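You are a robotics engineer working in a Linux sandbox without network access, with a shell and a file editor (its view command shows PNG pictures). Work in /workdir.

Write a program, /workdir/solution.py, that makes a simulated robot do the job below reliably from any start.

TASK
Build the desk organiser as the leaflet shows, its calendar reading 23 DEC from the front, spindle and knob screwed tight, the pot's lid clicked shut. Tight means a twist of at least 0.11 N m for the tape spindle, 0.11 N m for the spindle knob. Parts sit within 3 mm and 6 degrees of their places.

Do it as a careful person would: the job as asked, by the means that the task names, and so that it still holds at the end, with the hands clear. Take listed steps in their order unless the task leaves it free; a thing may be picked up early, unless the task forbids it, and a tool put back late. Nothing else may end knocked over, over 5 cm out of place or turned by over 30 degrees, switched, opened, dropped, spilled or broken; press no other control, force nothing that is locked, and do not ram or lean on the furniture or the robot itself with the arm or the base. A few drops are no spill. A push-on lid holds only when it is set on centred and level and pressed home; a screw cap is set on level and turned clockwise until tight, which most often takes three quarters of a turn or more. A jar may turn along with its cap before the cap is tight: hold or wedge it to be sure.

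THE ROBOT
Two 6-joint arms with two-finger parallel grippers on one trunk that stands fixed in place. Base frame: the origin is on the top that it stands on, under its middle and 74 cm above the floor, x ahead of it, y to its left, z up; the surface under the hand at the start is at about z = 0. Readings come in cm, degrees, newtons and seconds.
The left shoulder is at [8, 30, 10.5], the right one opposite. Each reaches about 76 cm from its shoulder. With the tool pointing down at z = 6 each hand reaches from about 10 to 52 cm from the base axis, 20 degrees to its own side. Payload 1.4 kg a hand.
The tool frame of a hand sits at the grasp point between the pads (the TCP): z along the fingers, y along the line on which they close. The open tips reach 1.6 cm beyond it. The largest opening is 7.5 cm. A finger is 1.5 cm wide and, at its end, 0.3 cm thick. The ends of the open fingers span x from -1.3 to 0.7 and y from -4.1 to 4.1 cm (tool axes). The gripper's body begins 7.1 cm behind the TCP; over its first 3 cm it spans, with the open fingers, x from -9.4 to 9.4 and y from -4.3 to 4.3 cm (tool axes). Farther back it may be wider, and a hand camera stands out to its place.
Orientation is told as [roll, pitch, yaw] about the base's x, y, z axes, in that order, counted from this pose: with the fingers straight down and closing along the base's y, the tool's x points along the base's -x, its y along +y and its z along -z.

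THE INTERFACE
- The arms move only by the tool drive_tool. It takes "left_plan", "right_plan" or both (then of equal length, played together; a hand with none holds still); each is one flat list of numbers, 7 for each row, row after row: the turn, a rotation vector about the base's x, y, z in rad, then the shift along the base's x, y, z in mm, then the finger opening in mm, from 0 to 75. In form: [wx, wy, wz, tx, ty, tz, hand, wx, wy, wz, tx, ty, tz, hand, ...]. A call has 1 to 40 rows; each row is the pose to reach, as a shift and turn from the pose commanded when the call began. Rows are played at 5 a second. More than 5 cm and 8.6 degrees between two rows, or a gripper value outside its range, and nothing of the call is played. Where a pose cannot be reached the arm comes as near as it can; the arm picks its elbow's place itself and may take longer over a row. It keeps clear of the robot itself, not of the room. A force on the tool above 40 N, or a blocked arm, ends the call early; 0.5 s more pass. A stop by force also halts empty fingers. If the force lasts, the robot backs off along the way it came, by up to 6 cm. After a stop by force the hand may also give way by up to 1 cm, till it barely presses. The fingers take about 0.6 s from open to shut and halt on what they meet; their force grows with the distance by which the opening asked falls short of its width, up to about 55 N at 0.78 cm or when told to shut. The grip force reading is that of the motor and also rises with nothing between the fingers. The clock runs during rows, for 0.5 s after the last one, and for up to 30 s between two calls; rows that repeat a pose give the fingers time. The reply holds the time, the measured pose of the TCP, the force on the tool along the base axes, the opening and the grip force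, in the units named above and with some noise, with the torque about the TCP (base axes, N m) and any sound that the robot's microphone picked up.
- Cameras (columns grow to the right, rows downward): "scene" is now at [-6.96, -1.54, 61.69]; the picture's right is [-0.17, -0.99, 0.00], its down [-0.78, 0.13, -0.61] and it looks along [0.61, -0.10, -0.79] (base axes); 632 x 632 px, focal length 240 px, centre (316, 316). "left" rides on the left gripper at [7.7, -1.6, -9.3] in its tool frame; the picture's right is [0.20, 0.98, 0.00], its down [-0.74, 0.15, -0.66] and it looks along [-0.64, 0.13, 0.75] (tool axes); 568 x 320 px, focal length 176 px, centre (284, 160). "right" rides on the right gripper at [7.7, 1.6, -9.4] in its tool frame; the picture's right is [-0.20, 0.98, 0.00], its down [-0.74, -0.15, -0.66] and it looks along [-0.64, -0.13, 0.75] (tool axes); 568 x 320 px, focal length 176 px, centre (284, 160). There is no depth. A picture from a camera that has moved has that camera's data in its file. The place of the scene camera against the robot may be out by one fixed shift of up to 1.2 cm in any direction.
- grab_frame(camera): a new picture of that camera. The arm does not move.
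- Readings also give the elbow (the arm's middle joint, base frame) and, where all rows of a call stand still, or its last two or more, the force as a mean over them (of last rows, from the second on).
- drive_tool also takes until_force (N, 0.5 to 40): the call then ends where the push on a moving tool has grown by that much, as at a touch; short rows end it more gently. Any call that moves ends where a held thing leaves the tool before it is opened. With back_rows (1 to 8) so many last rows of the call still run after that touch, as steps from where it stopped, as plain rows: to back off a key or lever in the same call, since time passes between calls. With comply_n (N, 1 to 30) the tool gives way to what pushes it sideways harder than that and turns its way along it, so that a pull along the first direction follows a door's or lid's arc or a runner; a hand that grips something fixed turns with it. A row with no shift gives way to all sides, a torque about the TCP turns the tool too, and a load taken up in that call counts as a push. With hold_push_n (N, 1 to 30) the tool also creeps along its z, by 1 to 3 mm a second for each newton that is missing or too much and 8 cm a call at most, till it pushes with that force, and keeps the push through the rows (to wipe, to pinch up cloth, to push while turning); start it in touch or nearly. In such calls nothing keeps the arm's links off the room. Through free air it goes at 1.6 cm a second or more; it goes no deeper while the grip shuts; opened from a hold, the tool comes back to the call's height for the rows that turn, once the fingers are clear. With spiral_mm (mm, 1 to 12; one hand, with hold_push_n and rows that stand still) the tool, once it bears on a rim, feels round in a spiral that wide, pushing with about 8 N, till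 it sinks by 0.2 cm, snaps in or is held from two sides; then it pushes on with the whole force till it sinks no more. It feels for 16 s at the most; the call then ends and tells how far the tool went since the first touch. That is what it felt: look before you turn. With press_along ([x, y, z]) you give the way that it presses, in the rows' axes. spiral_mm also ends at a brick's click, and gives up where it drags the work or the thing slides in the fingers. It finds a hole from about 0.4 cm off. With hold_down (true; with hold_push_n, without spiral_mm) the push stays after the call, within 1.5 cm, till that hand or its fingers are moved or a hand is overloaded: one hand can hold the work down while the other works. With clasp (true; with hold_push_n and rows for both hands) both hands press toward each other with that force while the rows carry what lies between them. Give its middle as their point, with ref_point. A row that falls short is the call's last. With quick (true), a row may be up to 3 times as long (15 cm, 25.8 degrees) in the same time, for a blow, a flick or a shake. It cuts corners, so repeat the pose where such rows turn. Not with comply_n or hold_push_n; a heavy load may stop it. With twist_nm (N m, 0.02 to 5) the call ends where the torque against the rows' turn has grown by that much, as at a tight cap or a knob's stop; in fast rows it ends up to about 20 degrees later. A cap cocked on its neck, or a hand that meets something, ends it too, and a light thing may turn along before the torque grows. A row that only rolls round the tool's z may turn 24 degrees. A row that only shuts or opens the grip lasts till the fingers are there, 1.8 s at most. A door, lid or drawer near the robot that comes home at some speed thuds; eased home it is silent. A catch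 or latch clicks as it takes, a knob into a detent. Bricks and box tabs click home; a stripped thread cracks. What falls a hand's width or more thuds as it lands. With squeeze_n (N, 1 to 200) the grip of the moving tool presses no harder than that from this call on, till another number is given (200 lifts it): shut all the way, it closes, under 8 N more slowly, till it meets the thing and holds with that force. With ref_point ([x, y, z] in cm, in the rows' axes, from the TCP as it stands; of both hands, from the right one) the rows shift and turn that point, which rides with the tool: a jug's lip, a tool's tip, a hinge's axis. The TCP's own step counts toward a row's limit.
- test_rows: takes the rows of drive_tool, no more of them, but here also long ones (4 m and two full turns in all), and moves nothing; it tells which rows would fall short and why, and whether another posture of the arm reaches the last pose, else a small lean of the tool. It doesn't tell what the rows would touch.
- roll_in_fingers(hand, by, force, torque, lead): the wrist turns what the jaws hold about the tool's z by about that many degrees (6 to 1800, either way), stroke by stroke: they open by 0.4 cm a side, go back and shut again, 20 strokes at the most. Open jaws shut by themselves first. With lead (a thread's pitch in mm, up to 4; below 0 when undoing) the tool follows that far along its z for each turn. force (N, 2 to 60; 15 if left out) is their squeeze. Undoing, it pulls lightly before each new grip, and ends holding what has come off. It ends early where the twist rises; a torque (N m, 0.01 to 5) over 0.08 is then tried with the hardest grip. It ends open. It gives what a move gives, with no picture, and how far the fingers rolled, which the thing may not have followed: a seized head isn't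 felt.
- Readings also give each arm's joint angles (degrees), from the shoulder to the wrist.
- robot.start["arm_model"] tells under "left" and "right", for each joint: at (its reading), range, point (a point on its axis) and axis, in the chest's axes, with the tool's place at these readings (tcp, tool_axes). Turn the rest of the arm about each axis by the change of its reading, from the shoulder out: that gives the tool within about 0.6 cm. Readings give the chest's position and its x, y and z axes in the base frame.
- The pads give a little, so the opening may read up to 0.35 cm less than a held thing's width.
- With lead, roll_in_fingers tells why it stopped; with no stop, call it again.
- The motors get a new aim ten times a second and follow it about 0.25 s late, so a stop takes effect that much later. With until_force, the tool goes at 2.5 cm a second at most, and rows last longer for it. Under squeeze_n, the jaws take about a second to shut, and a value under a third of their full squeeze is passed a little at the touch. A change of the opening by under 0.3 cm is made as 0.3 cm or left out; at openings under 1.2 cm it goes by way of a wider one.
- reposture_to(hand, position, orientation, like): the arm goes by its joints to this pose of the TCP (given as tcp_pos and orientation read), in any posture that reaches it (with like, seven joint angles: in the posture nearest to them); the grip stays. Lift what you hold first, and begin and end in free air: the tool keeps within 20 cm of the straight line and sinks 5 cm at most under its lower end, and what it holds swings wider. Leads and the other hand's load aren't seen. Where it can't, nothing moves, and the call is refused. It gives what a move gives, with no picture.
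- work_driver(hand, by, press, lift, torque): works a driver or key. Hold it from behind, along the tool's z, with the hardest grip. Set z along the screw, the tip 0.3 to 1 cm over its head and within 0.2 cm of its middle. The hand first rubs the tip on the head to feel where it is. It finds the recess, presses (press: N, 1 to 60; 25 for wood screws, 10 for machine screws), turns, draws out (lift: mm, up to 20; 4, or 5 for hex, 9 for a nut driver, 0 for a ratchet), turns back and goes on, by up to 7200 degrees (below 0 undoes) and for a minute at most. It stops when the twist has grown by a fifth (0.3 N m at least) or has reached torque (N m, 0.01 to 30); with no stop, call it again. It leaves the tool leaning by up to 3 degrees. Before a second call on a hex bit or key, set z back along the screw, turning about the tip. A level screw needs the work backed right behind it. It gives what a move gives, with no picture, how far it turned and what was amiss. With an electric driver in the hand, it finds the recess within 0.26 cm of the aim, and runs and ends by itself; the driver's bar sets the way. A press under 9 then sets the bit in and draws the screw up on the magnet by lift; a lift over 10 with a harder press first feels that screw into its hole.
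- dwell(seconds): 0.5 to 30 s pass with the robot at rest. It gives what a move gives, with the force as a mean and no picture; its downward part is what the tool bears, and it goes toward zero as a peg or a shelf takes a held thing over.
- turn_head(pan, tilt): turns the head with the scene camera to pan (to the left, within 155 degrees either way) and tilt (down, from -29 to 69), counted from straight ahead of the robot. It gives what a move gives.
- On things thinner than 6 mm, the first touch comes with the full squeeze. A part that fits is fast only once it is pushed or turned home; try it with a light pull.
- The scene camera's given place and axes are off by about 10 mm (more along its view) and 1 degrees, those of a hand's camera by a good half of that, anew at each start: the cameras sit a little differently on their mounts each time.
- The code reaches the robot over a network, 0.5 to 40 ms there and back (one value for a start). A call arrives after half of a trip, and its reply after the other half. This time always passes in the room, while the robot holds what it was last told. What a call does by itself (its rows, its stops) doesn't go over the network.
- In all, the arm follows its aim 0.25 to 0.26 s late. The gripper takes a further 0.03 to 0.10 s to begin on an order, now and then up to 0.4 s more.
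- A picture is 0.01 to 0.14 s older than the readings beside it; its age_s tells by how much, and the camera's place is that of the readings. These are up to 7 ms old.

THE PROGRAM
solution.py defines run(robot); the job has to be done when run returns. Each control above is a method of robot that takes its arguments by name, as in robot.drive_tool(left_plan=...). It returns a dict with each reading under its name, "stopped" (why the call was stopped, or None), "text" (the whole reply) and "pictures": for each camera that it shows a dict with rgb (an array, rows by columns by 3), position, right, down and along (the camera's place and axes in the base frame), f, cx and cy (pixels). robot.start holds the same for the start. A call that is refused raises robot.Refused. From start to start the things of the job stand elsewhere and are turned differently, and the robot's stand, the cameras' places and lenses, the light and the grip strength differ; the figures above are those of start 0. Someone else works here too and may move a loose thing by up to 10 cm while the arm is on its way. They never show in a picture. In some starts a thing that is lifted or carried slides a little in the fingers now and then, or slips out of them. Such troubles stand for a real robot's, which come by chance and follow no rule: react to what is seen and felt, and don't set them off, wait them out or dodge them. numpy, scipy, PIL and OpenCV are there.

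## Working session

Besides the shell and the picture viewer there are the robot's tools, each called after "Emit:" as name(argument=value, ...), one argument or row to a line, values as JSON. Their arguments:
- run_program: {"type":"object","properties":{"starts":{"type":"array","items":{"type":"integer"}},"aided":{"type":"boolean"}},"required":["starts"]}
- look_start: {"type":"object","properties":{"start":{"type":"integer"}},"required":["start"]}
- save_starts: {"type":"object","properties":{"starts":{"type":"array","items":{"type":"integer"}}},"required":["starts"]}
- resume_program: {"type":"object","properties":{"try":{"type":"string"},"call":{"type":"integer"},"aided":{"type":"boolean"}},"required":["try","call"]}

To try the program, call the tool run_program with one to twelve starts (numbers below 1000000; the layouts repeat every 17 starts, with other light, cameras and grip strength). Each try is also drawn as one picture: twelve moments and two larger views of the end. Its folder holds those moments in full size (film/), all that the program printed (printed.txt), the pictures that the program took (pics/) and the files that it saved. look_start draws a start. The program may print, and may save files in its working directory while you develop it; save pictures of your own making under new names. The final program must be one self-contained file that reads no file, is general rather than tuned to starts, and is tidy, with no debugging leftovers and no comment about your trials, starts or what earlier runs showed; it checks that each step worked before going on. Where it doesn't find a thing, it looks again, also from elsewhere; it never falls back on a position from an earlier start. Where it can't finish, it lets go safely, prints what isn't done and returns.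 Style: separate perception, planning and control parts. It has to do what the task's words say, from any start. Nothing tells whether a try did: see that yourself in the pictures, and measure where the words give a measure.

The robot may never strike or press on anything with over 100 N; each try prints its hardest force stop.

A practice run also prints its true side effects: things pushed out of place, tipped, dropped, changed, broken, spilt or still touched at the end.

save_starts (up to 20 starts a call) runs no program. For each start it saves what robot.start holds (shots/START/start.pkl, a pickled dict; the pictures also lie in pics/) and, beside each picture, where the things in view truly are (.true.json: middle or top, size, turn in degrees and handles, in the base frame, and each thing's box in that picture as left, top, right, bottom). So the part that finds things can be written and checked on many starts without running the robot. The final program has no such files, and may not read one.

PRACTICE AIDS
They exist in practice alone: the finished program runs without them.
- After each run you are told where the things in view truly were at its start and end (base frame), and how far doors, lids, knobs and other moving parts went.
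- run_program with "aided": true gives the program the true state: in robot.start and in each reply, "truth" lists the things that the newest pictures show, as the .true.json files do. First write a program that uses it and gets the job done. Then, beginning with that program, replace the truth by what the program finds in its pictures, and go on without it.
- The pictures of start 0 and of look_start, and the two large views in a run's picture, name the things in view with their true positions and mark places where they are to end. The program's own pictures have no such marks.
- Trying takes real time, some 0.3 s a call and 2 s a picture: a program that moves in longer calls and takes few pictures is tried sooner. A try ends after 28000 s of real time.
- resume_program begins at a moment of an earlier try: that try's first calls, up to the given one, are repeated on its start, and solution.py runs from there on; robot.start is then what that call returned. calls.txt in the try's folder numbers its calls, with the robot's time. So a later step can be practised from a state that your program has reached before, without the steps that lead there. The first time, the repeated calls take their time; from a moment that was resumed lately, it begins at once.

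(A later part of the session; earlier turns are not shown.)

```bash
cd /workdir && cat src/30_vision.py src/35_belief.py
```

```text
# ---------------------------------------------------------------------------
# Perception: pictures, and fitting a shape to the edges in a picture
# ---------------------------------------------------------------------------

# Hue and its tolerance, then the ranges of saturation and of brightness (the table is 1).
COLOURS = {
    "teal": (180, 17, 0.33, 1.1, 0.05, 1.4),
    "orange": (23, 10, 0.6, 1.1, 0.2, 1.8),
    "yellow": (47, 10, 0.55, 1.1, 0.15, 1.6),
    "pink": (333, 17, 0.25, 0.8, 0.2, 1.7),
    "green": (144, 16, 0.33, 1.1, 0.12, 1.2),
    "blue": (234, 15, 0.35, 1.1, 0.12, 1.3),
    "white": (0, 180, -0.1, 0.17, 0.3, 2.0),
    "brown": (10, 16, 0.1, 0.66, 0.08, 0.66),
    "wood": (32, 7, 0.22, 0.64, 0.2, 1.6),
    "metal": (0, 180, -0.1, 0.24, 0.1, 2.0),
    "black": (0, 180, -0.1, 0.4, -0.1, 0.36),
}


def ramp(value, width):
    return np.clip(0.5 + value / width, 0, 1)


class View:
    """One picture, balanced so that the table is white. The methods take points in the camera's axes."""

    def __init__(self, camera, picture, white=None):
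        self.camera = camera
        self.rgb = picture["rgb"]
        self.focal = picture["f"]
        self.centre = np.array([picture["cx"], picture["cy"]]) - 0.5
        self.white = self.find_white(white)
        self.balanced = (self.rgb / self.white).astype(np.float32)
        self.linear = self.balanced ** 1.5
        self.hsv = cv2.cvtColor(cv2.GaussianBlur(self.balanced, (0, 0), 0.7), cv2.COLOR_RGB2HSV)
        self.matches = {}

    def find_white(self, earlier):
        pixels = self.rgb[::4, ::4].reshape(-1, 3).astype(float) + 1
        tinted = pixels if earlier is None else pixels / unit(earlier)
        pale = pixels[tinted.min(1) > (0.78 if earlier is None else 0.86) * tinted.max(1)]
        if len(pale) < 200:
            return np.full(3, 190.0) if earlier is None else earlier
        white = np.median(pale[pale.sum(1) >= np.percentile(pale.sum(1), 75)], axis=0)
        return white if earlier is None else unit(unit(white) + 2 * unit(earlier)) * norm(white)

    def match(self, colour):
        """How well each pixel fits a colour, from 0 to 1."""
        if colour == "print" and colour not in self.matches:
            grey = self.balanced.mean(2)
            busy = cv2.GaussianBlur(abs(grey - cv2.medianBlur(grey, 5)) / (grey + 0.3), (0, 0), 2)
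            self.matches[colour] = ramp(busy - 0.012, 0.012)
        if colour not in self.matches:
            hue, spread, pale, rich, dark, bright = COLOURS[colour]
            h, s, v = cv2.split(self.hsv)
            fit = ramp(spread + 3 * (spread == 180) - abs(wrap(h - hue, 360)), 6)
            fit *= ramp(s - pale, 0.1) * ramp(rich - s, 0.1) * ramp(v - dark, 0.06) * ramp(bright - v, 0.15)
            self.matches[colour] = fit.astype(np.float32)
        return self.matches[colour]

    def project(self, points):
        return points[..., :2] / np.maximum(points[..., 2:], 0.5) * self.focal + self.centre

    def shows(self, points, border=3):
        pixel, (rows, columns) = self.project(points), self.rgb.shape[:2]
        return ((points[..., 2] > 1.5) & (pixel.min(-1) > border)
                & (pixel[..., 0] < columns - 1 - border) & (pixel[..., 1] < rows - 1 - border))

    def hull(self, points):
        """The outline of some points, in sixteenths of a pixel."""
        return cv2.convexHull(np.rint(16 * self.project(points)).astype(np.int32))

    def fill(self, colour, corners, covered):
        """How well a colour fills the outline of some corners and is absent round it."""
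        hull = self.hull(corners)
        x, y, columns, rows = np.array(cv2.boundingRect(hull)) // 16
        ring = max(2, min(columns, rows) // 6)
        low = np.maximum((x - ring, y - ring), 0)
        window = np.s_[low[1]:max(y + rows + ring + 2, 0), low[0]:max(x + columns + ring + 2, 0)]
        free, match = ~covered[window], self.match(colour)[window]
        if not free.any():
            return 0.0
        marks = np.zeros(free.shape, np.uint8)
        cv2.polylines(marks, [hull - 16 * low], True, 1, 2 * int(ring), shift=4)
        cv2.fillConvexPoly(marks, hull - 16 * low, 2, shift=4)
        inside, around = match[free & (marks == 2)], match[free & (marks == 1)]
        area = cv2.contourArea(hull) / 256 + 1
        return (inside.sum() / (0.6 * len(inside) + 0.4 * area)
                - 0.8 * around.sum() / (len(around) + 1) * min(1, len(inside) / area))

    @staticmethod
    def sample(image, pixels):
        return cv2.remap(image, pixels.astype(np.float32), None, cv2.INTER_LINEAR, borderMode=cv2.BORDER_REPLICATE)


def hidden(points, blockers):
    """Which points (camera axes) lie behind the blockers: (solid, its pose, margin)."""
    mask = np.zeros(len(points), bool)
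    rays = unit(points)
    for solid, place, margin in blockers:
        centre = apply(place, solid.centre)
        near = ~mask & (norm(centre) ** 2 - (rays @ centre) ** 2 < (solid.radius + margin + 0.3) ** 2)
        if near.any():
            back = inverse(place)
            mask[near] = solid.hides(back[:3, 3], apply(back, points[near]), margin)
    return mask


class EdgeProbe:
    """The edges of a shape that a camera should see, and the picture's evidence across each."""

    STEP = 0.5
    BLOOM = 0.2

    def __init__(self, view, shape, place, up, blockers):
        rows = shape.edges
        points = apply(place, rows[:, :3])
        tangent, face_a, face_b = (rows[:, i:i + 3] @ place[:3, :3].T for i in (3, 6, 9))
        rays = unit(points)
        facing_a, facing_b = -(rays * face_a).sum(1), -(rays * face_b).sum(1)
        both = np.minimum(facing_a, facing_b) > 0
        kind = np.where(both, rows[:, 13], rows[:, 12])
        keep = (np.maximum(facing_a, facing_b) > 0) & (kind != UNSEEN)
        keep &= ~both | (np.minimum(facing_a, facing_b) > 0.12)
        facing = max(rows[keep, 14].sum(), 1e-6)
        keep &= view.shows(points)
        keep[keep] = ~hidden(points[keep], blockers + [(s, place, -0.03) for s in shape.solids])
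        self.share = rows[keep, 14].sum() / facing

        rise = (face_a - face_b) @ up
        outward = np.where(both[:, None], (face_b - face_a) * np.where(rise < 0, -1, 1)[:, None], face_a + face_b)
        plane = np.cross(tangent, rays)
        plane *= np.sign((plane * outward).sum(1))[:, None]
        spacing = rows[:, 14] * np.linalg.norm(plane, axis=1) * view.focal / np.maximum(points[:, 2], 1)
        keep &= np.diff(np.floor(np.cumsum(np.minimum(spacing, 1) * keep)), prepend=0) > 0

        self.view, self.shape = view, shape
        self.local = rows[keep, :3]
        self.normal = unit(plane[keep, :2])
        self.outline = kind[keep] == OUTLINE
        self.either_way = (both & (abs(rise) < 0.5))[keep]
        self.length = np.clip(spacing[keep], 1, 3)
        across = ((view.project(points[keep]) - view.project(place[:3, 3])) * self.normal).sum(1)
        self.line = np.unique(np.rint(np.arctan2(*self.normal.T) / (20 * DEG)) + 20 * np.rint(across / 5), return_inverse=True)[1]

    def slopes(self, place):
        """How each edge moves across itself, in pixels, as the shape is nudged."""
        points = apply(place, self.local)
        depth = points[:, 2:]
        pull = np.c_[self.normal / depth, -(self.normal * points[:, :2]).sum(1, keepdims=True) / depth ** 2]
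        pull = pull @ place[:3, :3] * self.view.focal
        return np.c_[pull, np.cross(self.local, pull)]

    def read(self, place, reach):
        """Offsets across the edges, and for each the edge strength, its likeness and its sign."""
        view = self.view
        offsets = np.arange(-reach - 2, reach + 2.01, self.STEP)
        line = view.project(apply(place, self.local))[:, None] + offsets[:, None] * self.normal[:, None]
        along = (self.normal[:, ::-1] * [1, -1])[:, None]
        colour = sum(view.sample(view.linear, line + k * along) for k in (-1, 0, 1)) / 3
        match = view.sample(view.match(self.shape.colour), line)
        change = colour[:, 5:-3] - colour[:, 3:-5]
        level = (colour[:, 6:-2] + colour[:, 2:-6]).mean(2) + 0.12
        darkening = -change.mean(2)
        shade = np.where(self.either_way[:, None], abs(darkening), np.maximum(darkening, -0.5 * darkening))
        strength = np.where(self.outline[:, None], np.sqrt((change ** 2).mean(2)), shade)
        inside, outside = match[:, :-8], match[:, 8:]
        likeness = np.where(self.outline[:, None], (0.2 + 0.8 * inside) * (1 - 0.4 * outside),
                            0.2 + 0.8 * np.maximum(inside, outside))
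        return offsets[4:-4], strength, np.tanh(strength / level / 0.06) * likeness, np.tanh(4 * darkening / level)

    def nearest(self, place, spread):
        """The best edge near each sample: its offset and how convincing it is."""
        offsets, strength, likeness, darkening = self.read(place, math.ceil(2 * spread + 1))
        left, middle, right = strength[:, :-2], strength[:, 1:-1], strength[:, 2:]
        merit = ((middle > left) & (middle >= right)) * likeness[:, 1:-1]
        rank = merit * np.sqrt(middle) * np.exp(-0.5 * (offsets[1:-1] / spread) ** 2)
        at = np.arange(len(merit)), rank.argmax(1)
        curve = np.minimum(left[at] - 2 * middle[at] + right[at], -1e-9)
        fine = np.clip(0.5 * (left[at] - right[at]) / curve, -0.5, 0.5) * self.STEP
        return offsets[1:-1][at[1]] + fine - self.BLOOM * darkening[:, 1:-1][at], merit[at]

    def best_step(self, place, covariance, random):
        """A coarse search among the nudges that the covariance allows."""
        slopes = self.slopes(place)
        spread = np.sqrt(((slopes @ covariance) * slopes).sum(1))
        offsets, _, likeness, _ = self.read(place, int(np.clip(3 * np.median(spread), 4, 40)))
        few = np.unique(np.linspace(0, len(slopes) - 1, 250).astype(int))
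        slopes, likeness = slopes[few], np.pad(likeness[few], ((0, 0), (1, 1)))
        weights = np.linalg.inv(covariance + 1e-12 * np.eye(6))
        mean, scatter = np.zeros(6), covariance * 1.5
        for count in (2500, 800, 500, 400, 300, 300):
            blur = max(0.25 * math.sqrt(np.median(((slopes @ scatter) * slopes).sum(1))), 0.5) / self.STEP
            field = ndimage.gaussian_filter1d(likeness, blur, axis=1, mode="constant")
            field[:, [0, -1]] = 0
            steps = mean + random.standard_normal((count, 6)) @ np.linalg.cholesky(scatter + 1e-12 * np.eye(6)).T
            columns = np.rint((steps @ slopes.T - offsets[0]) / self.STEP).astype(int) + 1
            score = field[np.arange(len(few)), np.clip(columns, 0, field.shape[1] - 1)] @ self.length[few]
            score *= np.exp(-0.004 * ((steps @ weights) * steps).sum(1))
            best = steps[np.argsort(-score)[:30]]
            mean, scatter = best.mean(0), 1.2 * np.cov(best.T) + 0.08 * scatter
        return mean


class Fit:
    """A shape fitted to one picture, starting from an expected pose and its covariance."""

    # The error, in pixels, that all the samples along one line have in common.
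    LINE_ERROR = 0.25

    def __init__(self, view, shape, expected, covariance, up, blockers):
        self.place, self.step = expected, np.zeros(6)
        self.information, self.wish = np.zeros((6, 6)), np.zeros(6)
        self.quality = self.length = self.share = self.surprise = 0.0
        random = np.random.default_rng(0)
        for share in (1, 0.1, 0.01):
            probe = EdgeProbe(view, shape, self.place, up, blockers)
            if probe.length.sum() < 15:
                return
            slopes = probe.slopes(self.place)
            if np.median(((slopes @ covariance) * slopes).sum(1)) * share < 1:
                break
            self.step = self.step + probe.best_step(self.place, covariance * share, random)
            self.place = nudged(expected, self.step)
        for spread in (2.5, 1.5, 1.0, 1.0):
            if spread > 1:
                probe = EdgeProbe(view, shape, self.place, up, blockers)
            if probe.length.sum() < 15:
                return
            self.refine(probe, spread, expected, covariance)
        self.probe = probe

    def refine(self, probe, spread, expected, covariance):
        offset, merit = probe.nearest(self.place, spread)
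        slopes = probe.slopes(self.place)
        offset = offset + slopes @ self.step
        slopes = np.c_[slopes, probe.outline]
        swell = 0.0
        for _ in range(3):
            self.misses = offset - slopes @ np.r_[self.step, swell]
            weight = merit * probe.length / (1 + (self.misses / (0.5 * spread)) ** 2) ** 2
            weight /= 1 + self.LINE_ERROR ** 2 * np.bincount(probe.line, weight)[probe.line]
            normal, right = slopes.T @ (slopes * weight[:, None]), slopes.T @ (weight * offset)
            stiffness = normal[6, 6] + 1 / 0.15 ** 2
            self.information = normal[:6, :6] - np.outer(normal[6, :6], normal[6, :6]) / stiffness
            self.wish = right[:6] - normal[6, :6] * right[6] / stiffness
            pull = np.linalg.solve(np.eye(6) + self.information @ covariance, self.wish)
            self.step = covariance @ pull
            self.surprise = float(self.step @ pull)
            swell = (right[6] - normal[6, :6] @ self.step) / stiffness
        self.place = nudged(expected, self.step)
        self.agrees = (abs(self.misses) < 0.8) & (merit > 0.12)
        self.length, self.share = float(probe.length.sum()), probe.share
        self.quality = float(probe.length @ self.agrees) / self.length
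# ---------------------------------------------------------------------------
# Perception: one Kalman filter over the arms' errors, the cameras and the things
# ---------------------------------------------------------------------------


def doubt(level, height, tilt, spin, place=None):
    """A pose covariance from spreads in cm and degrees; with a place, in that pose's own axes."""
    covariance = np.diag([level, level, height, tilt * DEG, tilt * DEG, spin * DEG]) ** 2
    if place is None:
        return covariance
    turn = np.kron(np.eye(2), place[:3, :3])
    return turn.T @ covariance @ turn


class Belief:
    """The joint covariance of all estimates."""

    def __init__(self):
        self.covariance = np.zeros((0, 0))
        self.members = []

    def enrol(self, member, covariance):
        size = len(self.covariance)
        at = slice(size, size + len(covariance))
        self.covariance = np.pad(self.covariance, (0, len(covariance)))
        self.covariance[at, at] = covariance
        self.members.append(member)
        return at

    def blank(self):
        return np.zeros((6, len(self.covariance)))

    def spread(self, slopes):
        return slopes @ self.covariance @ slopes.T

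    def fade(self, at, keep, covariance):
        """Keeps a share of what is known about one estimate, and adds new doubt."""
        self.covariance[at] *= np.reshape(keep, (-1, 1))
        self.covariance[:, at] *= keep
        self.covariance[at, at] += covariance

    def redefine(self, at, slopes):
        rows = slopes @ self.covariance
        self.covariance[at], self.covariance[:, at] = rows, rows.T
        self.covariance[at, at] = rows @ slopes.T

    def absorb(self, slopes, information, wish):
        """Takes in a measurement of a pose, given in information form."""
        cross = self.covariance @ slopes.T
        gain = cross @ np.linalg.inv(np.eye(6) + information @ slopes @ cross)
        self.covariance -= gain @ information @ cross.T
        self.covariance = (self.covariance + self.covariance.T) / 2
        step = gain @ wish
        for member in self.members:
            member.correct(step[member.at])


class Frame:
    """An estimated pose, given in the axes of a parent frame or of the table."""

    def __init__(self, belief, local, covariance, parent=None):
        self.belief, self.local, self.parent = belief, local, parent
        self.at = belief.enrol(self, covariance)

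    @property
    def pose(self):
        return self.local if self.parent is None else self.parent.pose @ self.local

    def correct(self, step):
        self.local = nudged(self.local, step)

    def slopes(self):
        slopes = self.belief.blank() if self.parent is None else adjoint(inverse(self.local)) @ self.parent.slopes()
        slopes[:, self.at] += np.eye(6)
        return slopes

    def attach(self, parent):
        """From now on the frame moves with another parent."""
        local, slopes = (self.pose, self.slopes()) if parent is None else relation(parent, self)
        self.belief.redefine(self.at, slopes)
        self.local, self.parent = local, parent

    def loosen(self, covariance):
        self.belief.fade(self.at, 1.0, covariance)

    def restart(self, local, covariance, parent=None):
        self.local, self.parent = local, parent
        self.belief.fade(self.at, 0.0, covariance)


def relation(observer, frame):
    """The pose of a frame in an observer's axes, and its slopes."""
    local = inverse(observer.pose) @ frame.pose
    return local, frame.slopes() - adjoint(inverse(local)) @ observer.slopes()


def trailing(start, aims, play):
    """The course of something that follows some aims with play to either side."""
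    return np.array(list(itertools.accumulate(aims, lambda at, aim: min(max(at, aim - play), aim + play), initial=start)))


class Hand:
    """Where the fingers truly are: the motors' readings, plus the joints' offsets, their sag
    under gravity and their slack, on a foot that may stand a little askew. Each motor trails its
    command by friction, and the turret, which no weight preloads, trails its motor by backlash."""

    FRICTION = np.array([0.15, 0.24, 0.2, 0.16, 0.22, 0.22]) * DEG
    BACKLASH = np.array([0.1, 0.0, 0.0, 0.0, 0.0, 0.0]) * DEG
    OFFSET = np.array([1.0, 1.0, 1.0, 2.5, 2.5, 2.5]) * DEG
    SAG = np.array([0.0, 0.05, 0.03, 0.7, 1.0, 0.2]) * DEG
    SAG_DOUBT = np.array([0.03, 0.05, 0.05, 0.5, 0.6, 0.4]) * DEG
    SLACK = np.array([0.1, 0.05, 0.06, 0.1, 0.1, 0.1]) * DEG
    FOOT = np.array([0.7, 0.7, 0.4, 0.7 * DEG, 0.7 * DEG, 0.3 * DEG])
    MASSES = np.array([1.5, 1.0, 0.4, 0.4, 0.7])

    def __init__(self, belief, chain, reading):
        self.belief, self.chain = belief, chain
        self.errors = np.r_[np.zeros(6), self.SAG, np.zeros(12)]
        self.at = belief.enrol(self, np.diag(np.r_[self.OFFSET, self.SAG_DOUBT, self.SLACK, self.FOOT]) ** 2)
        self.slack = slice(self.at.start + 12, self.at.start + 18)
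        self.opening, self.finger_fits = WIDEST, 0
        self.joints = self.reading = chain.solve(reading)
        self.follow(reading)

    def load(self, joints):
        """The torque of the arm's weight on each joint, in N m."""
        points, axes, tool = self.chain.frames(joints)
        ends = np.stack([points[..., 4, :], tool[..., :3, :] @ (-3.5, 0, -8, 1)], -2)
        centres = np.concatenate([(points[..., 1:4, :] + points[..., 2:5, :]) / 2, ends], -2)
        carried = np.triu(np.ones((6, 5)), -1) * self.MASSES
        levers = carried @ centres - carried.sum(1, keepdims=True) * points
        return (np.cross(levers, -0.098 * Z) * axes).sum(-1)

    def bend(self, load):
        return self.errors[:6] + self.errors[6:12] * load + self.errors[12:18]

    def follow(self, tool, commands=()):
        """Takes in a reading of the tool's pose; the farther a joint went, the less is known of its slack."""
        reading = self.chain.solve(tool)
        motor = trailing(self.reading[0], [joints[0] for joints in commands], self.FRICTION[0])
        motor += np.linspace(0, reading[0] - motor[-1], len(motor))
        joints = np.r_[trailing(self.joints[0], np.r_[motor, reading[0]], self.BACKLASH[0])[-1], reading[1:]]
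        keep = np.exp(-0.03 - (abs(joints - self.joints) + 0.1 * abs(joints - self.joints).max()) / DEG)
        self.errors[12:18] *= keep
        self.belief.fade(self.slack, keep, np.diag(self.SLACK ** 2 * (1 - keep ** 2)))
        self.reading, self.joints = reading, joints
        self.torques = self.load(joints) + (joints - reading) / self.BACKLASH[0]
        self.correct(0.0)

    def strain(self):
        """A push on the tool bends the arm by an amount that is not known."""
        self.belief.fade(self.slack, 1.0, np.diag((self.SLACK + np.array([0.1, 0.1, 0.1, 0.3, 0.3, 0.2]) * DEG) ** 2))

    def correct(self, step):
        self.errors = self.errors + step
        foot = pose(self.chain.foot)
        self.stand = nudged(foot, self.errors[18:]) @ inverse(foot)
        points, axes, tool = self.chain.frames(self.joints + self.bend(self.torques))
        self.points, self.axes = apply(self.stand, points), axes @ self.stand[:3, :3].T
        self.pose = self.stand @ tool

    def slopes(self):
        turn = self.pose[:3, :3]
        joints = np.c_[np.cross(self.axes, self.pose[:3, 3] - self.points) @ turn, self.axes @ turn].T
        foot = adjoint(inverse(self.pose) @ self.stand @ pose(self.chain.foot))
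        slopes = self.belief.blank()
        slopes[:, self.at] = np.c_[joints, joints * self.torques, joints, foot]
        return slopes

    def joints_for(self, tool):
        """The readings at which the fingers truly have this pose."""
        joints = self.chain.solve(inverse(self.stand) @ tool)
        return joints - self.bend(self.load(joints - self.errors[:6]))

    def frames_at(self, joints):
        """Where the joints and the fingers truly are at these readings."""
        points, _, tool = self.chain.frames(joints + self.bend(self.load(joints)))
        return apply(self.stand, points), self.stand @ tool
```

```bash
cd /workdir && cat src/40_world.py
```

```text
# ---------------------------------------------------------------------------
# Perception: finding the things and keeping track of them
# ---------------------------------------------------------------------------

SIDES = ("left", "right")
WORK_AREA = ((8, 58), (-72, 46))
LINKS = [prism(circle(5.0, sides=8), -4, length + 4) for length in (10.7, 26.4, 25.2, 7.4)]
POST = prism(circle(6.5, sides=8), 0, 70)
# A part is in its seat when it is this near to it.
SEAT_PLAY = 0.25


def tool_reading(reply, side):
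    turn = Rotation.from_euler("xyz", reply[f"{side}_orientation"], degrees=True).as_matrix()
    return pose(reply[f"{side}_tcp_pos"], turn @ TOOL_DOWN)


def camera_reading(picture):
    left, _, right = np.linalg.svd(np.c_[picture["right"], picture["down"], picture["along"]])
    return pose(picture["position"], left @ right)


def grid_points(xs, ys, step):
    return np.mgrid[xs[0]:xs[1]:step, ys[0]:ys[1]:step].reshape(2, -1).T


def seat_pose(world, part):
    seat, carrier = world.base.pose @ part.kind.seat, world.things[part.kind.carrier]
    if carrier is not world.base:
        seat = shifted(seat, (carrier.pose - seat_pose(world, carrier))[:3, 3] * [1, 1, 0])
    return seat


def seat_error(world, part):
    """The shift and the angle by which a part is off its seat."""
    local = inverse(seat_pose(world, part)) @ part.pose
    turns = Rotation.from_matrix((local @ part.kind.spins)[:, :3, :3]).magnitude()
    return local[:3, 3], angle_between(local[:3, 2], Z) if part.kind.round else turns.min()


class Thing(Frame):
    """A piece of the kit in the world. It has a pose only while it is known."""

    def __init__(self, belief, kind):
        super().__init__(belief, np.eye(4), np.zeros((6, 6)))
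        self.kind, self.name, self.shape = kind, kind.name, kind.shape
        self.fixture = kind.seat is None
        self.placed = self.sure = self.was_sure = self.strayed = self.seated = self.fastened = False
        self.held_width, self.origin = 0.0, None
        self.misses = 0
        self.seen = -1
        self.turn, self.votes = 0, np.zeros(len(kind.turns))

    @property
    def known(self):
        return self.placed and (not self.seated or self.parent.known)

    @property
    def holder(self):
        return self.parent if isinstance(self.parent, Hand) else None

    @property
    def done(self):
        return self.seated and self.sure and (self.fastened or not self.kind.fastening)

    def found(self, place, covariance, parent):
        self.restart(place, covariance, parent)
        self.placed, self.sure, self.seated, self.misses = True, False, False, 0
        self.turn, self.votes = 0, -0.2 * np.array([turn[2, 2] < 0.5 for turn in self.kind.turns])

    def detach(self):
        self.attach(None)
        self.sure = self.seated = False

    def lose(self):
        self.detach()
        self.placed = False

    def unsettle(self):
        """The thing may have been disturbed."""
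        self.detach()
        self.loosen(doubt(0.2, 0.2, 3, 0 if self.kind.round else 3))

    def dropped(self):
        self.lose()
        self.strayed = True

    def doubted(self):
        """Several looks have not settled the matter: any attitude may be the true one."""
        self.strayed = True
        if self.known and not self.sure:
            self.lose()

    def play(self, grasp, slide, across, cant, swing):
        """The covariance of the part between the pads, from spreads in cm and degrees."""
        slopes = adjoint(grasp) * [slide, across, slide, cant * DEG, swing * DEG, cant * DEG]
        slopes[5] *= not self.kind.round
        return slopes @ slopes.T

    def placed_solids(self):
        place = self.pose
        return [(solid, place) for solid in self.shape.solids]

    @property
    def legible(self):
        """Whether it is settled which way round the thing lies."""
        return len(self.votes) == 1 or np.diff(np.sort(self.votes))[-1] > 0.6

    def read_prints(self, view, place, blockers):
        """Lets each face in view vote on which way round the thing lies."""
        kind, half = self.kind, self.shape.size / 2
        first = place @ pose(rotation=kind.turns[self.turn].T)
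        for name, (normal, right, up) in FACES.items():
            sizes = abs(right) @ half - 0.1, abs(up) @ half - 0.1
            across, along = np.mgrid[-sizes[0]:sizes[0]:0.15, -sizes[1]:sizes[1]:0.15].reshape(2, -1, 1)
            local = normal * half + across * right + along * up
            if kind.round:
                local = local[np.hypot(local[:, 0], local[:, 1]) < half[0] - 0.05]
            points = apply(first, local)
            if not len(points) or not view.shows(points).all():
                continue
            sharpness = -unit(points.mean(0)) @ first[:3, :3] @ normal * view.focal / points[:, 2].mean()
            clear = ~hidden(points, blockers)
            if sharpness < 2 or clear.mean() < 0.8:
                continue
            seen = view.sample(view.balanced, view.project(points[None, clear]))[0] + 0.05
            seen = seen.max(1) / seen.max(1).mean() if kind.round else seen.min(1) / seen.min(1).mean()
            self.votes += min(1, (sharpness / 4.5) ** 2) * np.array(
                [self.likeness(seen, local[clear] @ turn, normal @ turn) for turn in kind.turns])
        best = int(self.votes.argmax())
        if best != self.turn:
            change = kind.turns[self.turn].T @ kind.turns[best]
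            slopes = self.belief.blank()
            slopes[:, self.at] = np.kron(np.eye(2), change.T)
            self.belief.redefine(self.at, slopes)
            self.local, self.turn = self.local @ pose(rotation=change), best

    def likeness(self, seen, local, normal):
        name, (_, right, up) = max(FACES.items(), key=lambda face: face[1][0] @ normal)
        if name not in self.kind.prints:
            return 0.8 * math.exp(-(seen.std() / 0.2) ** 2)
        at = 39.5 + np.array([-local @ up, local @ right]) / PRINT_GRAIN
        expected = ndimage.map_coordinates(self.kind.prints[name], at, order=1)
        trend, both = np.c_[local @ up, local @ right, np.ones(len(local))], np.c_[seen, expected]
        seen, expected = (both - trend @ np.linalg.lstsq(trend, both)[0]).T
        return -math.log(1.02 - max(0.0, seen @ expected / (norm(expected) * norm(seen) + 1e-9)) ** 2)


class World:
    """What is known of the hands, the cameras and the things on the table."""

    def __init__(self, start):
        self.belief = Belief()
        self.hands, self.mounts, self.cameras, self.whites = {}, {}, {}, {}
        for side in SIDES:
            reading = tool_reading(start, side)
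            self.hands[side] = Hand(self.belief, Chain(start["arm_model"][side]["point"][0]), reading)
            self.mounts[side] = inverse(reading) @ camera_reading(start["pictures"][side])
            self.cameras[side] = Frame(self.belief, self.mounts[side], doubt(0.6, 0.6, 0.5, 0.5), self.hands[side])
        self.cameras["scene"] = Frame(self.belief, camera_reading(start["pictures"]["scene"]), doubt(0.8, 1.3, 1, 1))
        self.things = {kind.name: Thing(self.belief, kind) for kind in FIXTURES + PARTS}
        self.base = self.things["base"]
        self.ground = np.insert(grid_points(*WORK_AREA, 3.0), 2, 2.5, axis=1)
        self.searched = np.zeros(len(self.ground))
        self.looks = 0

    def read(self, reply, moved, commands):
        for side, hand in self.hands.items():
            hand.follow(tool_reading(reply, side), commands if side == moved else ())
            hand.opening = reply[f"{side}_opening"]

    def grasped(self, part, hand, grasp):
        """The pads have centred the part between them, and it now moves with the hand."""
        part.origin = part.pose
        grasp = nudged(grasp, difference(part.pose @ grasp, hand.pose) * [1, 0, 1, 0, 1, 0])
        part.restart(inverse(grasp), part.play(grasp, 0.08, 0.03, 0.7, 1.5), hand)
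        part.seated, part.fastened, part.held_width = False, False, hand.opening

    def load_of(self, hand):
        return next((thing for thing in self.things.values() if thing.parent is hand), None)

    def lodge(self, part):
        """The part is in its seat, which holds it in place; a screw can be anywhere along its thread."""
        kind, seat = part.kind, seat_pose(self, part)
        local = inverse(seat) @ part.pose
        yaw = yaw_of(local) - (0 if kind.round else wrap(yaw_of(local), 2 * math.pi / len(kind.spins)))
        place = seat @ pose(local[2, 3] * (kind.proud > 0) * Z, rot_z(yaw))
        covariance = doubt(0.1 if "roll" in part.name else 0.04, 0.06, 0.5, 0 if kind.round else 0.7)
        part.restart(inverse(self.base.pose) @ place, covariance, self.base)
        part.seated = True

    def review(self, part):
        """Notes whether the part sits in its seat."""
        if not part.holder:
            shift, angle = seat_error(self, part)
            part.fastened &= shift[2] < SEAT_PLAY
            if max(norm(shift[:2]), shift[2] - part.kind.proud) > SEAT_PLAY or angle > 5 * DEG:
                part.attach(None)
                part.seated = False
            elif not part.seated:
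                self.lodge(part)

    def known(self):
        return [thing for thing in self.things.values() if thing.known]

    def missing(self):
        return [thing for thing in self.things.values() if not thing.placed]

    def arm_solids(self, side):
        hand = self.hands[side]
        links = [(link, pose(start, rot_between(Z, end - start)))
                 for link, start, end in zip(LINKS, hand.points, hand.points[1:])]
        return links + [(solid, hand.pose @ place) for solid, place in gripper_solids(hand.opening)]

    def floor(self, points):
        """The height of the table or board under each of some points."""
        heights = np.zeros(len(points))
        for thing in self.known():
            if thing.fixture and thing.name != "leaflet":
                local = apply(inverse(thing.pose), np.c_[points[:, :2], heights * 0])
                for solid in thing.shape.solids:
                    inside = (abs(local - solid.centre) < np.ptp(solid.corners, axis=0) / 2)[:, :2].all(1)
                    heights[inside] = np.maximum(heights[inside], solid.corners[:, 2].max())
        return heights

    def at_rest(self, thing, place):
        """The pose, covariance and parent to begin with for a thing that may be at a place.
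        A slot of the rack holds it closely; across a board's edge it may lean."""
        if thing.fixture:
            return place, doubt(1.2, 0.01, 0.5 if thing.name == "leaflet" else 0.02, 4, place), None
        for slot in thing.kind.slots:
            if norm(difference(self.things["rack"].pose @ slot, place)) < 0.3:
                return slot, doubt(0.04, 0.02, 0.3, 0.4), self.things["rack"]
        corners = apply(place, thing.shape.corners)
        around = corners + 0.8 * unit((corners - place[:3, 3]) * [1, 1, 0])
        floors = self.floor(np.vstack([around, place[:3, 3]]))
        flat = abs(floors - corners[:, 2].min()).max() < 0.15
        covariance = doubt(0.6, 0.06 if flat else 0.4, 1.0 if flat else 9.0, 9, place)
        if thing.kind.round:
            covariance[5], covariance[:, 5] = 0, 0
        return place, covariance, None

    def hidden_share(self, side, tool, target, opening, without=None):
        """How much of the place round a point the hand's camera would not see from a tool pose."""
        back = inverse(tool @ self.cameras[side].local)
        solids = [(solid, tool @ place) for solid, place in gripper_solids(opening)]
        for thing in self.known():
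            if thing is not without and not thing.fixture and norm((thing.pose[:3, 3] - target)[:2]) > 2:
                solids += thing.placed_solids()
        points = apply(back, target + np.c_[circle(1.8, sides=8), np.zeros(8)])
        return hidden(points, [(solid, back @ place, 0.0) for solid, place in solids]).mean()

    # Tracking

    def see(self, camera, picture, things=None):
        """Takes in what one picture shows of some things, or of all."""
        view = View(camera, picture, self.whites.get(camera))
        self.whites[camera] = view.white
        self.looks += 1
        if camera in SIDES:
            hand = self.hands[camera]
            hand.follow(camera_reading(picture) @ inverse(self.mounts[camera]))
            if hand.opening > 3.5 and hand.finger_fits < 8 and not self.load_of(hand):
                fit = self.fit(view, hand, finger_shape(hand.opening), [])
                if fit.quality > 0.8:
                    self.accept(view, hand, fit, 0.04, 0.1)
                    hand.finger_fits += 1
        for thing in sorted(things or self.known(), key=lambda t: (t is not self.base, not t.fixture, -t.seen)):
            if thing.known:
                self.track(view, thing)
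        return view

    def blockers(self, view, thing):
        back = inverse(self.cameras[view.camera].pose)
        rows = [(solid, back @ place, 0.15) for side in SIDES for solid, place in self.arm_solids(side)]
        for other in self.known():
            if other is not thing:
                margin = -0.1 if other.fixture or other.seated else 0.05
                rows += [(solid, back @ place, margin) for solid, place in other.placed_solids()]
        return rows

    def fit(self, view, frame, shape, blockers, extra=0.0):
        camera = self.cameras[view.camera]
        expected, slopes = relation(camera, frame)
        covariance = self.belief.spread(slopes) + extra + doubt(0.02, 0.02, 0.05, 0.05)
        return Fit(view, shape, expected, covariance, camera.pose[2, :3], blockers)

    def accept(self, view, frame, fit, shift_error, turn_error):
        """Takes in a fit, allowing for errors that its edges share."""
        _, slopes = relation(self.cameras[view.camera], frame)
        trust = np.linalg.inv(np.eye(6) + fit.information @ doubt(shift_error, shift_error, turn_error, turn_error))
        self.belief.absorb(slopes, trust @ fit.information, trust @ fit.wish)

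    def confirm(self, view, thing, fit, blockers):
        error = norm(fit.place[:3, 3]) * (0.0006 if thing is self.base else 0.0012)
        error *= 4 if thing.name == "leaflet" else 1
        self.accept(view, thing, fit, error, error / thing.shape.radius / DEG * 1.5)
        thing.seen, thing.misses = self.looks, 0
        thing.sure |= view.camera in SIDES and fit.quality > 0.8 and fit.share > 0.45 and fit.length > 70
        thing.was_sure |= thing.sure
        if thing.kind.prints and not thing.seated:
            thing.read_prints(view, fit.place, blockers)

    def track(self, view, thing):
        """Follows a thing that should be in view; one that is plainly not there is lost."""
        place = inverse(self.cameras[view.camera].pose) @ thing.pose
        if not view.shows(apply(place, thing.shape.edges[::8, :3])).any():
            return
        blockers = self.blockers(view, thing)
        fit = self.fit(view, thing, thing.shape, blockers)
        if fit.length < 40:
            return
        if fit.quality > 0.72:
            self.confirm(view, thing, fit, blockers)
        elif fit.share > 0.3 and (not thing.seated or self.base.seen == self.looks):
            self.retrieve(view, thing, fit, blockers)

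    def retrieve(self, view, thing, failed, blockers):
        """Tries whether a thing has only shifted a little."""
        if thing.fixture:
            shift = doubt(0.6, 0.05, 0.1, 2, thing.pose)
        else:
            shift = doubt(0.5, 0.4, 7, 0 if thing.kind.round else 8)
        fit = self.fit(view, thing, thing.shape, blockers, shift)
        if fit.quality > max(0.8, failed.quality + 0.15) and fit.share > 0.3:
            thing.loosen(shift)
            self.confirm(view, thing, fit, blockers)
        elif max(fit.quality, failed.quality) < 0.55 and failed.share > 0.5 and not (thing.holder or thing.fastened):
            thing.misses += 2 if failed.length > 120 else 1
            if thing.misses >= (4 if thing.fixture or thing.seated else 2):
                thing.lose()
                self.searched *= 0

    # Searching

    def search(self, view):
        """Looks in one picture for the things that are missing, the large ones first."""
        for thing in sorted(self.missing(), key=lambda t: (not t.fixture, t.name == "leaflet", -t.shape.radius)):
            if thing.fixture or all(other.known for other in self.things.values() if other.fixture):
                self.find(view, thing)
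        points = apply(inverse(self.cameras[view.camera].pose), self.ground)
        clear = view.shows(points, 12)
        clear[clear] = ~hidden(points[clear], self.blockers(view, None))
        self.searched += clear * (view.focal / np.linalg.norm(points, axis=1) / 5) ** 2

    def likely_place(self, thing):
        """Where a missing thing was last seen, else the board on which it comes."""
        board = self.things[thing.kind.board]
        return thing.pose[:3, 3] if thing.was_sure else board.pose[:3, 3] if board.known else self.ground.mean(0)

    def cover(self, view, thing):
        """The pixels that something known already explains."""
        back = inverse(self.cameras[view.camera].pose)
        solids = self.arm_solids("left") + self.arm_solids("right")
        for other in self.known():
            if thing.fixture or not other.fixture or other.name == "leaflet":
                solids += other.placed_solids()
        mask = np.zeros(view.rgb.shape[:2], np.uint8)
        for solid, place in solids:
            corners = apply(back @ place, solid.corners)
            if (corners[:, 2] > 1).mean() > 0.6:
                cv2.fillConvexPoly(mask, view.hull(corners), 1, shift=4)
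        return mask > 0

    def attitudes(self, thing):
        """The places to try for a thing: rotations, each with its positions."""
        kind = thing.kind
        if thing.fixture:
            half = {"tray": (-72, -10), "rack": (5, 46)}.get(thing.name, (-35, 20))
            spots = grid_points((38, 62) if thing.name == "leaflet" else (15, 48), half, 1.5)
            yaws = np.arange(-174, 181, 6) if thing is self.base else np.arange(-30, 31, 6)
            return [(rot_z(yaw * DEG), np.c_[spots, np.zeros(len(spots))]) for yaw in yaws]
        spots = grid_points(*WORK_AREA, 0.4 if kind.key_colour == "metal" else 0.8)
        floors, rows = self.floor(spots), []
        for rest in kind.rests + kind.falls * thing.strayed:
            places = np.c_[spots, floors - (thing.shape.corners @ rest[2]).min()]
            yaws = [0] if kind.round and rest is UPRIGHT else np.arange(0, kind.period, 15)
            rows += [(rot_z(yaw * DEG) @ rest, places) for yaw in yaws]
        homes = [self.things["rack"].pose @ slot for slot in kind.slots] + [seat_pose(self, thing)] * thing.was_sure
        return rows + [(home[:3, :3], home[None, :3, 3]) for home in homes]

    def candidates(self, view, thing):
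        """The few poses at which the thing's colour best fills its outline."""
        kind, back = thing.kind, inverse(self.cameras[view.camera].pose)
        covered = self.cover(view, thing)
        signs = (view.match(kind.key_colour) * ~covered).astype(np.float32)
        middle = kind.key_corners.mean(0)
        inner = middle + (kind.key_corners[np.linspace(0, len(kind.key_corners) - 1, 8).astype(int)] - middle) * 0.7
        outer = middle + (inner - middle) * 2.2
        rough = []
        for rotation, places in self.attitudes(thing):
            places = places[view.shows(apply(back, places + rotation @ middle))]
            for chunk in np.array_split(places, len(places) // 30000 + 1) if len(places) else ():
                inside, outside = (view.sample(signs, view.project(apply(back, chunk[:, None] + points @ rotation.T)))
                                   for points in (inner, outer))
                scores = inside.mean(1) - 0.7 * outside.mean(1)
                rough += [(scores[i], pose(chunk[i], rotation)) for i in np.argsort(-scores)[:60] if scores[i] > 0.15]
        rough = [place for _, place in sorted(rough, key=lambda row: -row[0])[:400]]
        fills = [view.fill(kind.key_colour, apply(back @ place, kind.key_corners), covered) for place in rough]
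        chosen = []
        for index in np.argsort(fills)[::-1]:
            if fills[index] < 0.25 or len(chosen) == 6:
                break
            gaps = [difference(rough[index], other) for other in chosen]
            near = [gap for gap in gaps if norm(gap[:3]) < 5]
            if len(near) < 3 and all(norm(gap[:3]) > 2 or norm(gap[3:]) > 0.5 for gap in near):
                chosen.append(rough[index])
        return chosen, covered

    def find(self, view, thing):
        places, covered = self.candidates(view, thing)
        blockers, best = self.blockers(view, thing), None
        for place in places:
            estimate = self.at_rest(thing, place)
            thing.restart(*estimate)
            fit = self.fit(view, thing, thing.shape, blockers)
            fill = view.fill(thing.kind.key_colour, apply(fit.place, thing.kind.key_corners), covered)
            merit = fit.quality + 0.5 * fill
            if fit.quality > 0.7 and fit.share > 0.4 and fill > 0.3 and (best is None or merit > best[0]):
                best = merit, estimate, fit
        if best:
            thing.found(*best[1])
            self.confirm(view, thing, best[2], blockers)
```

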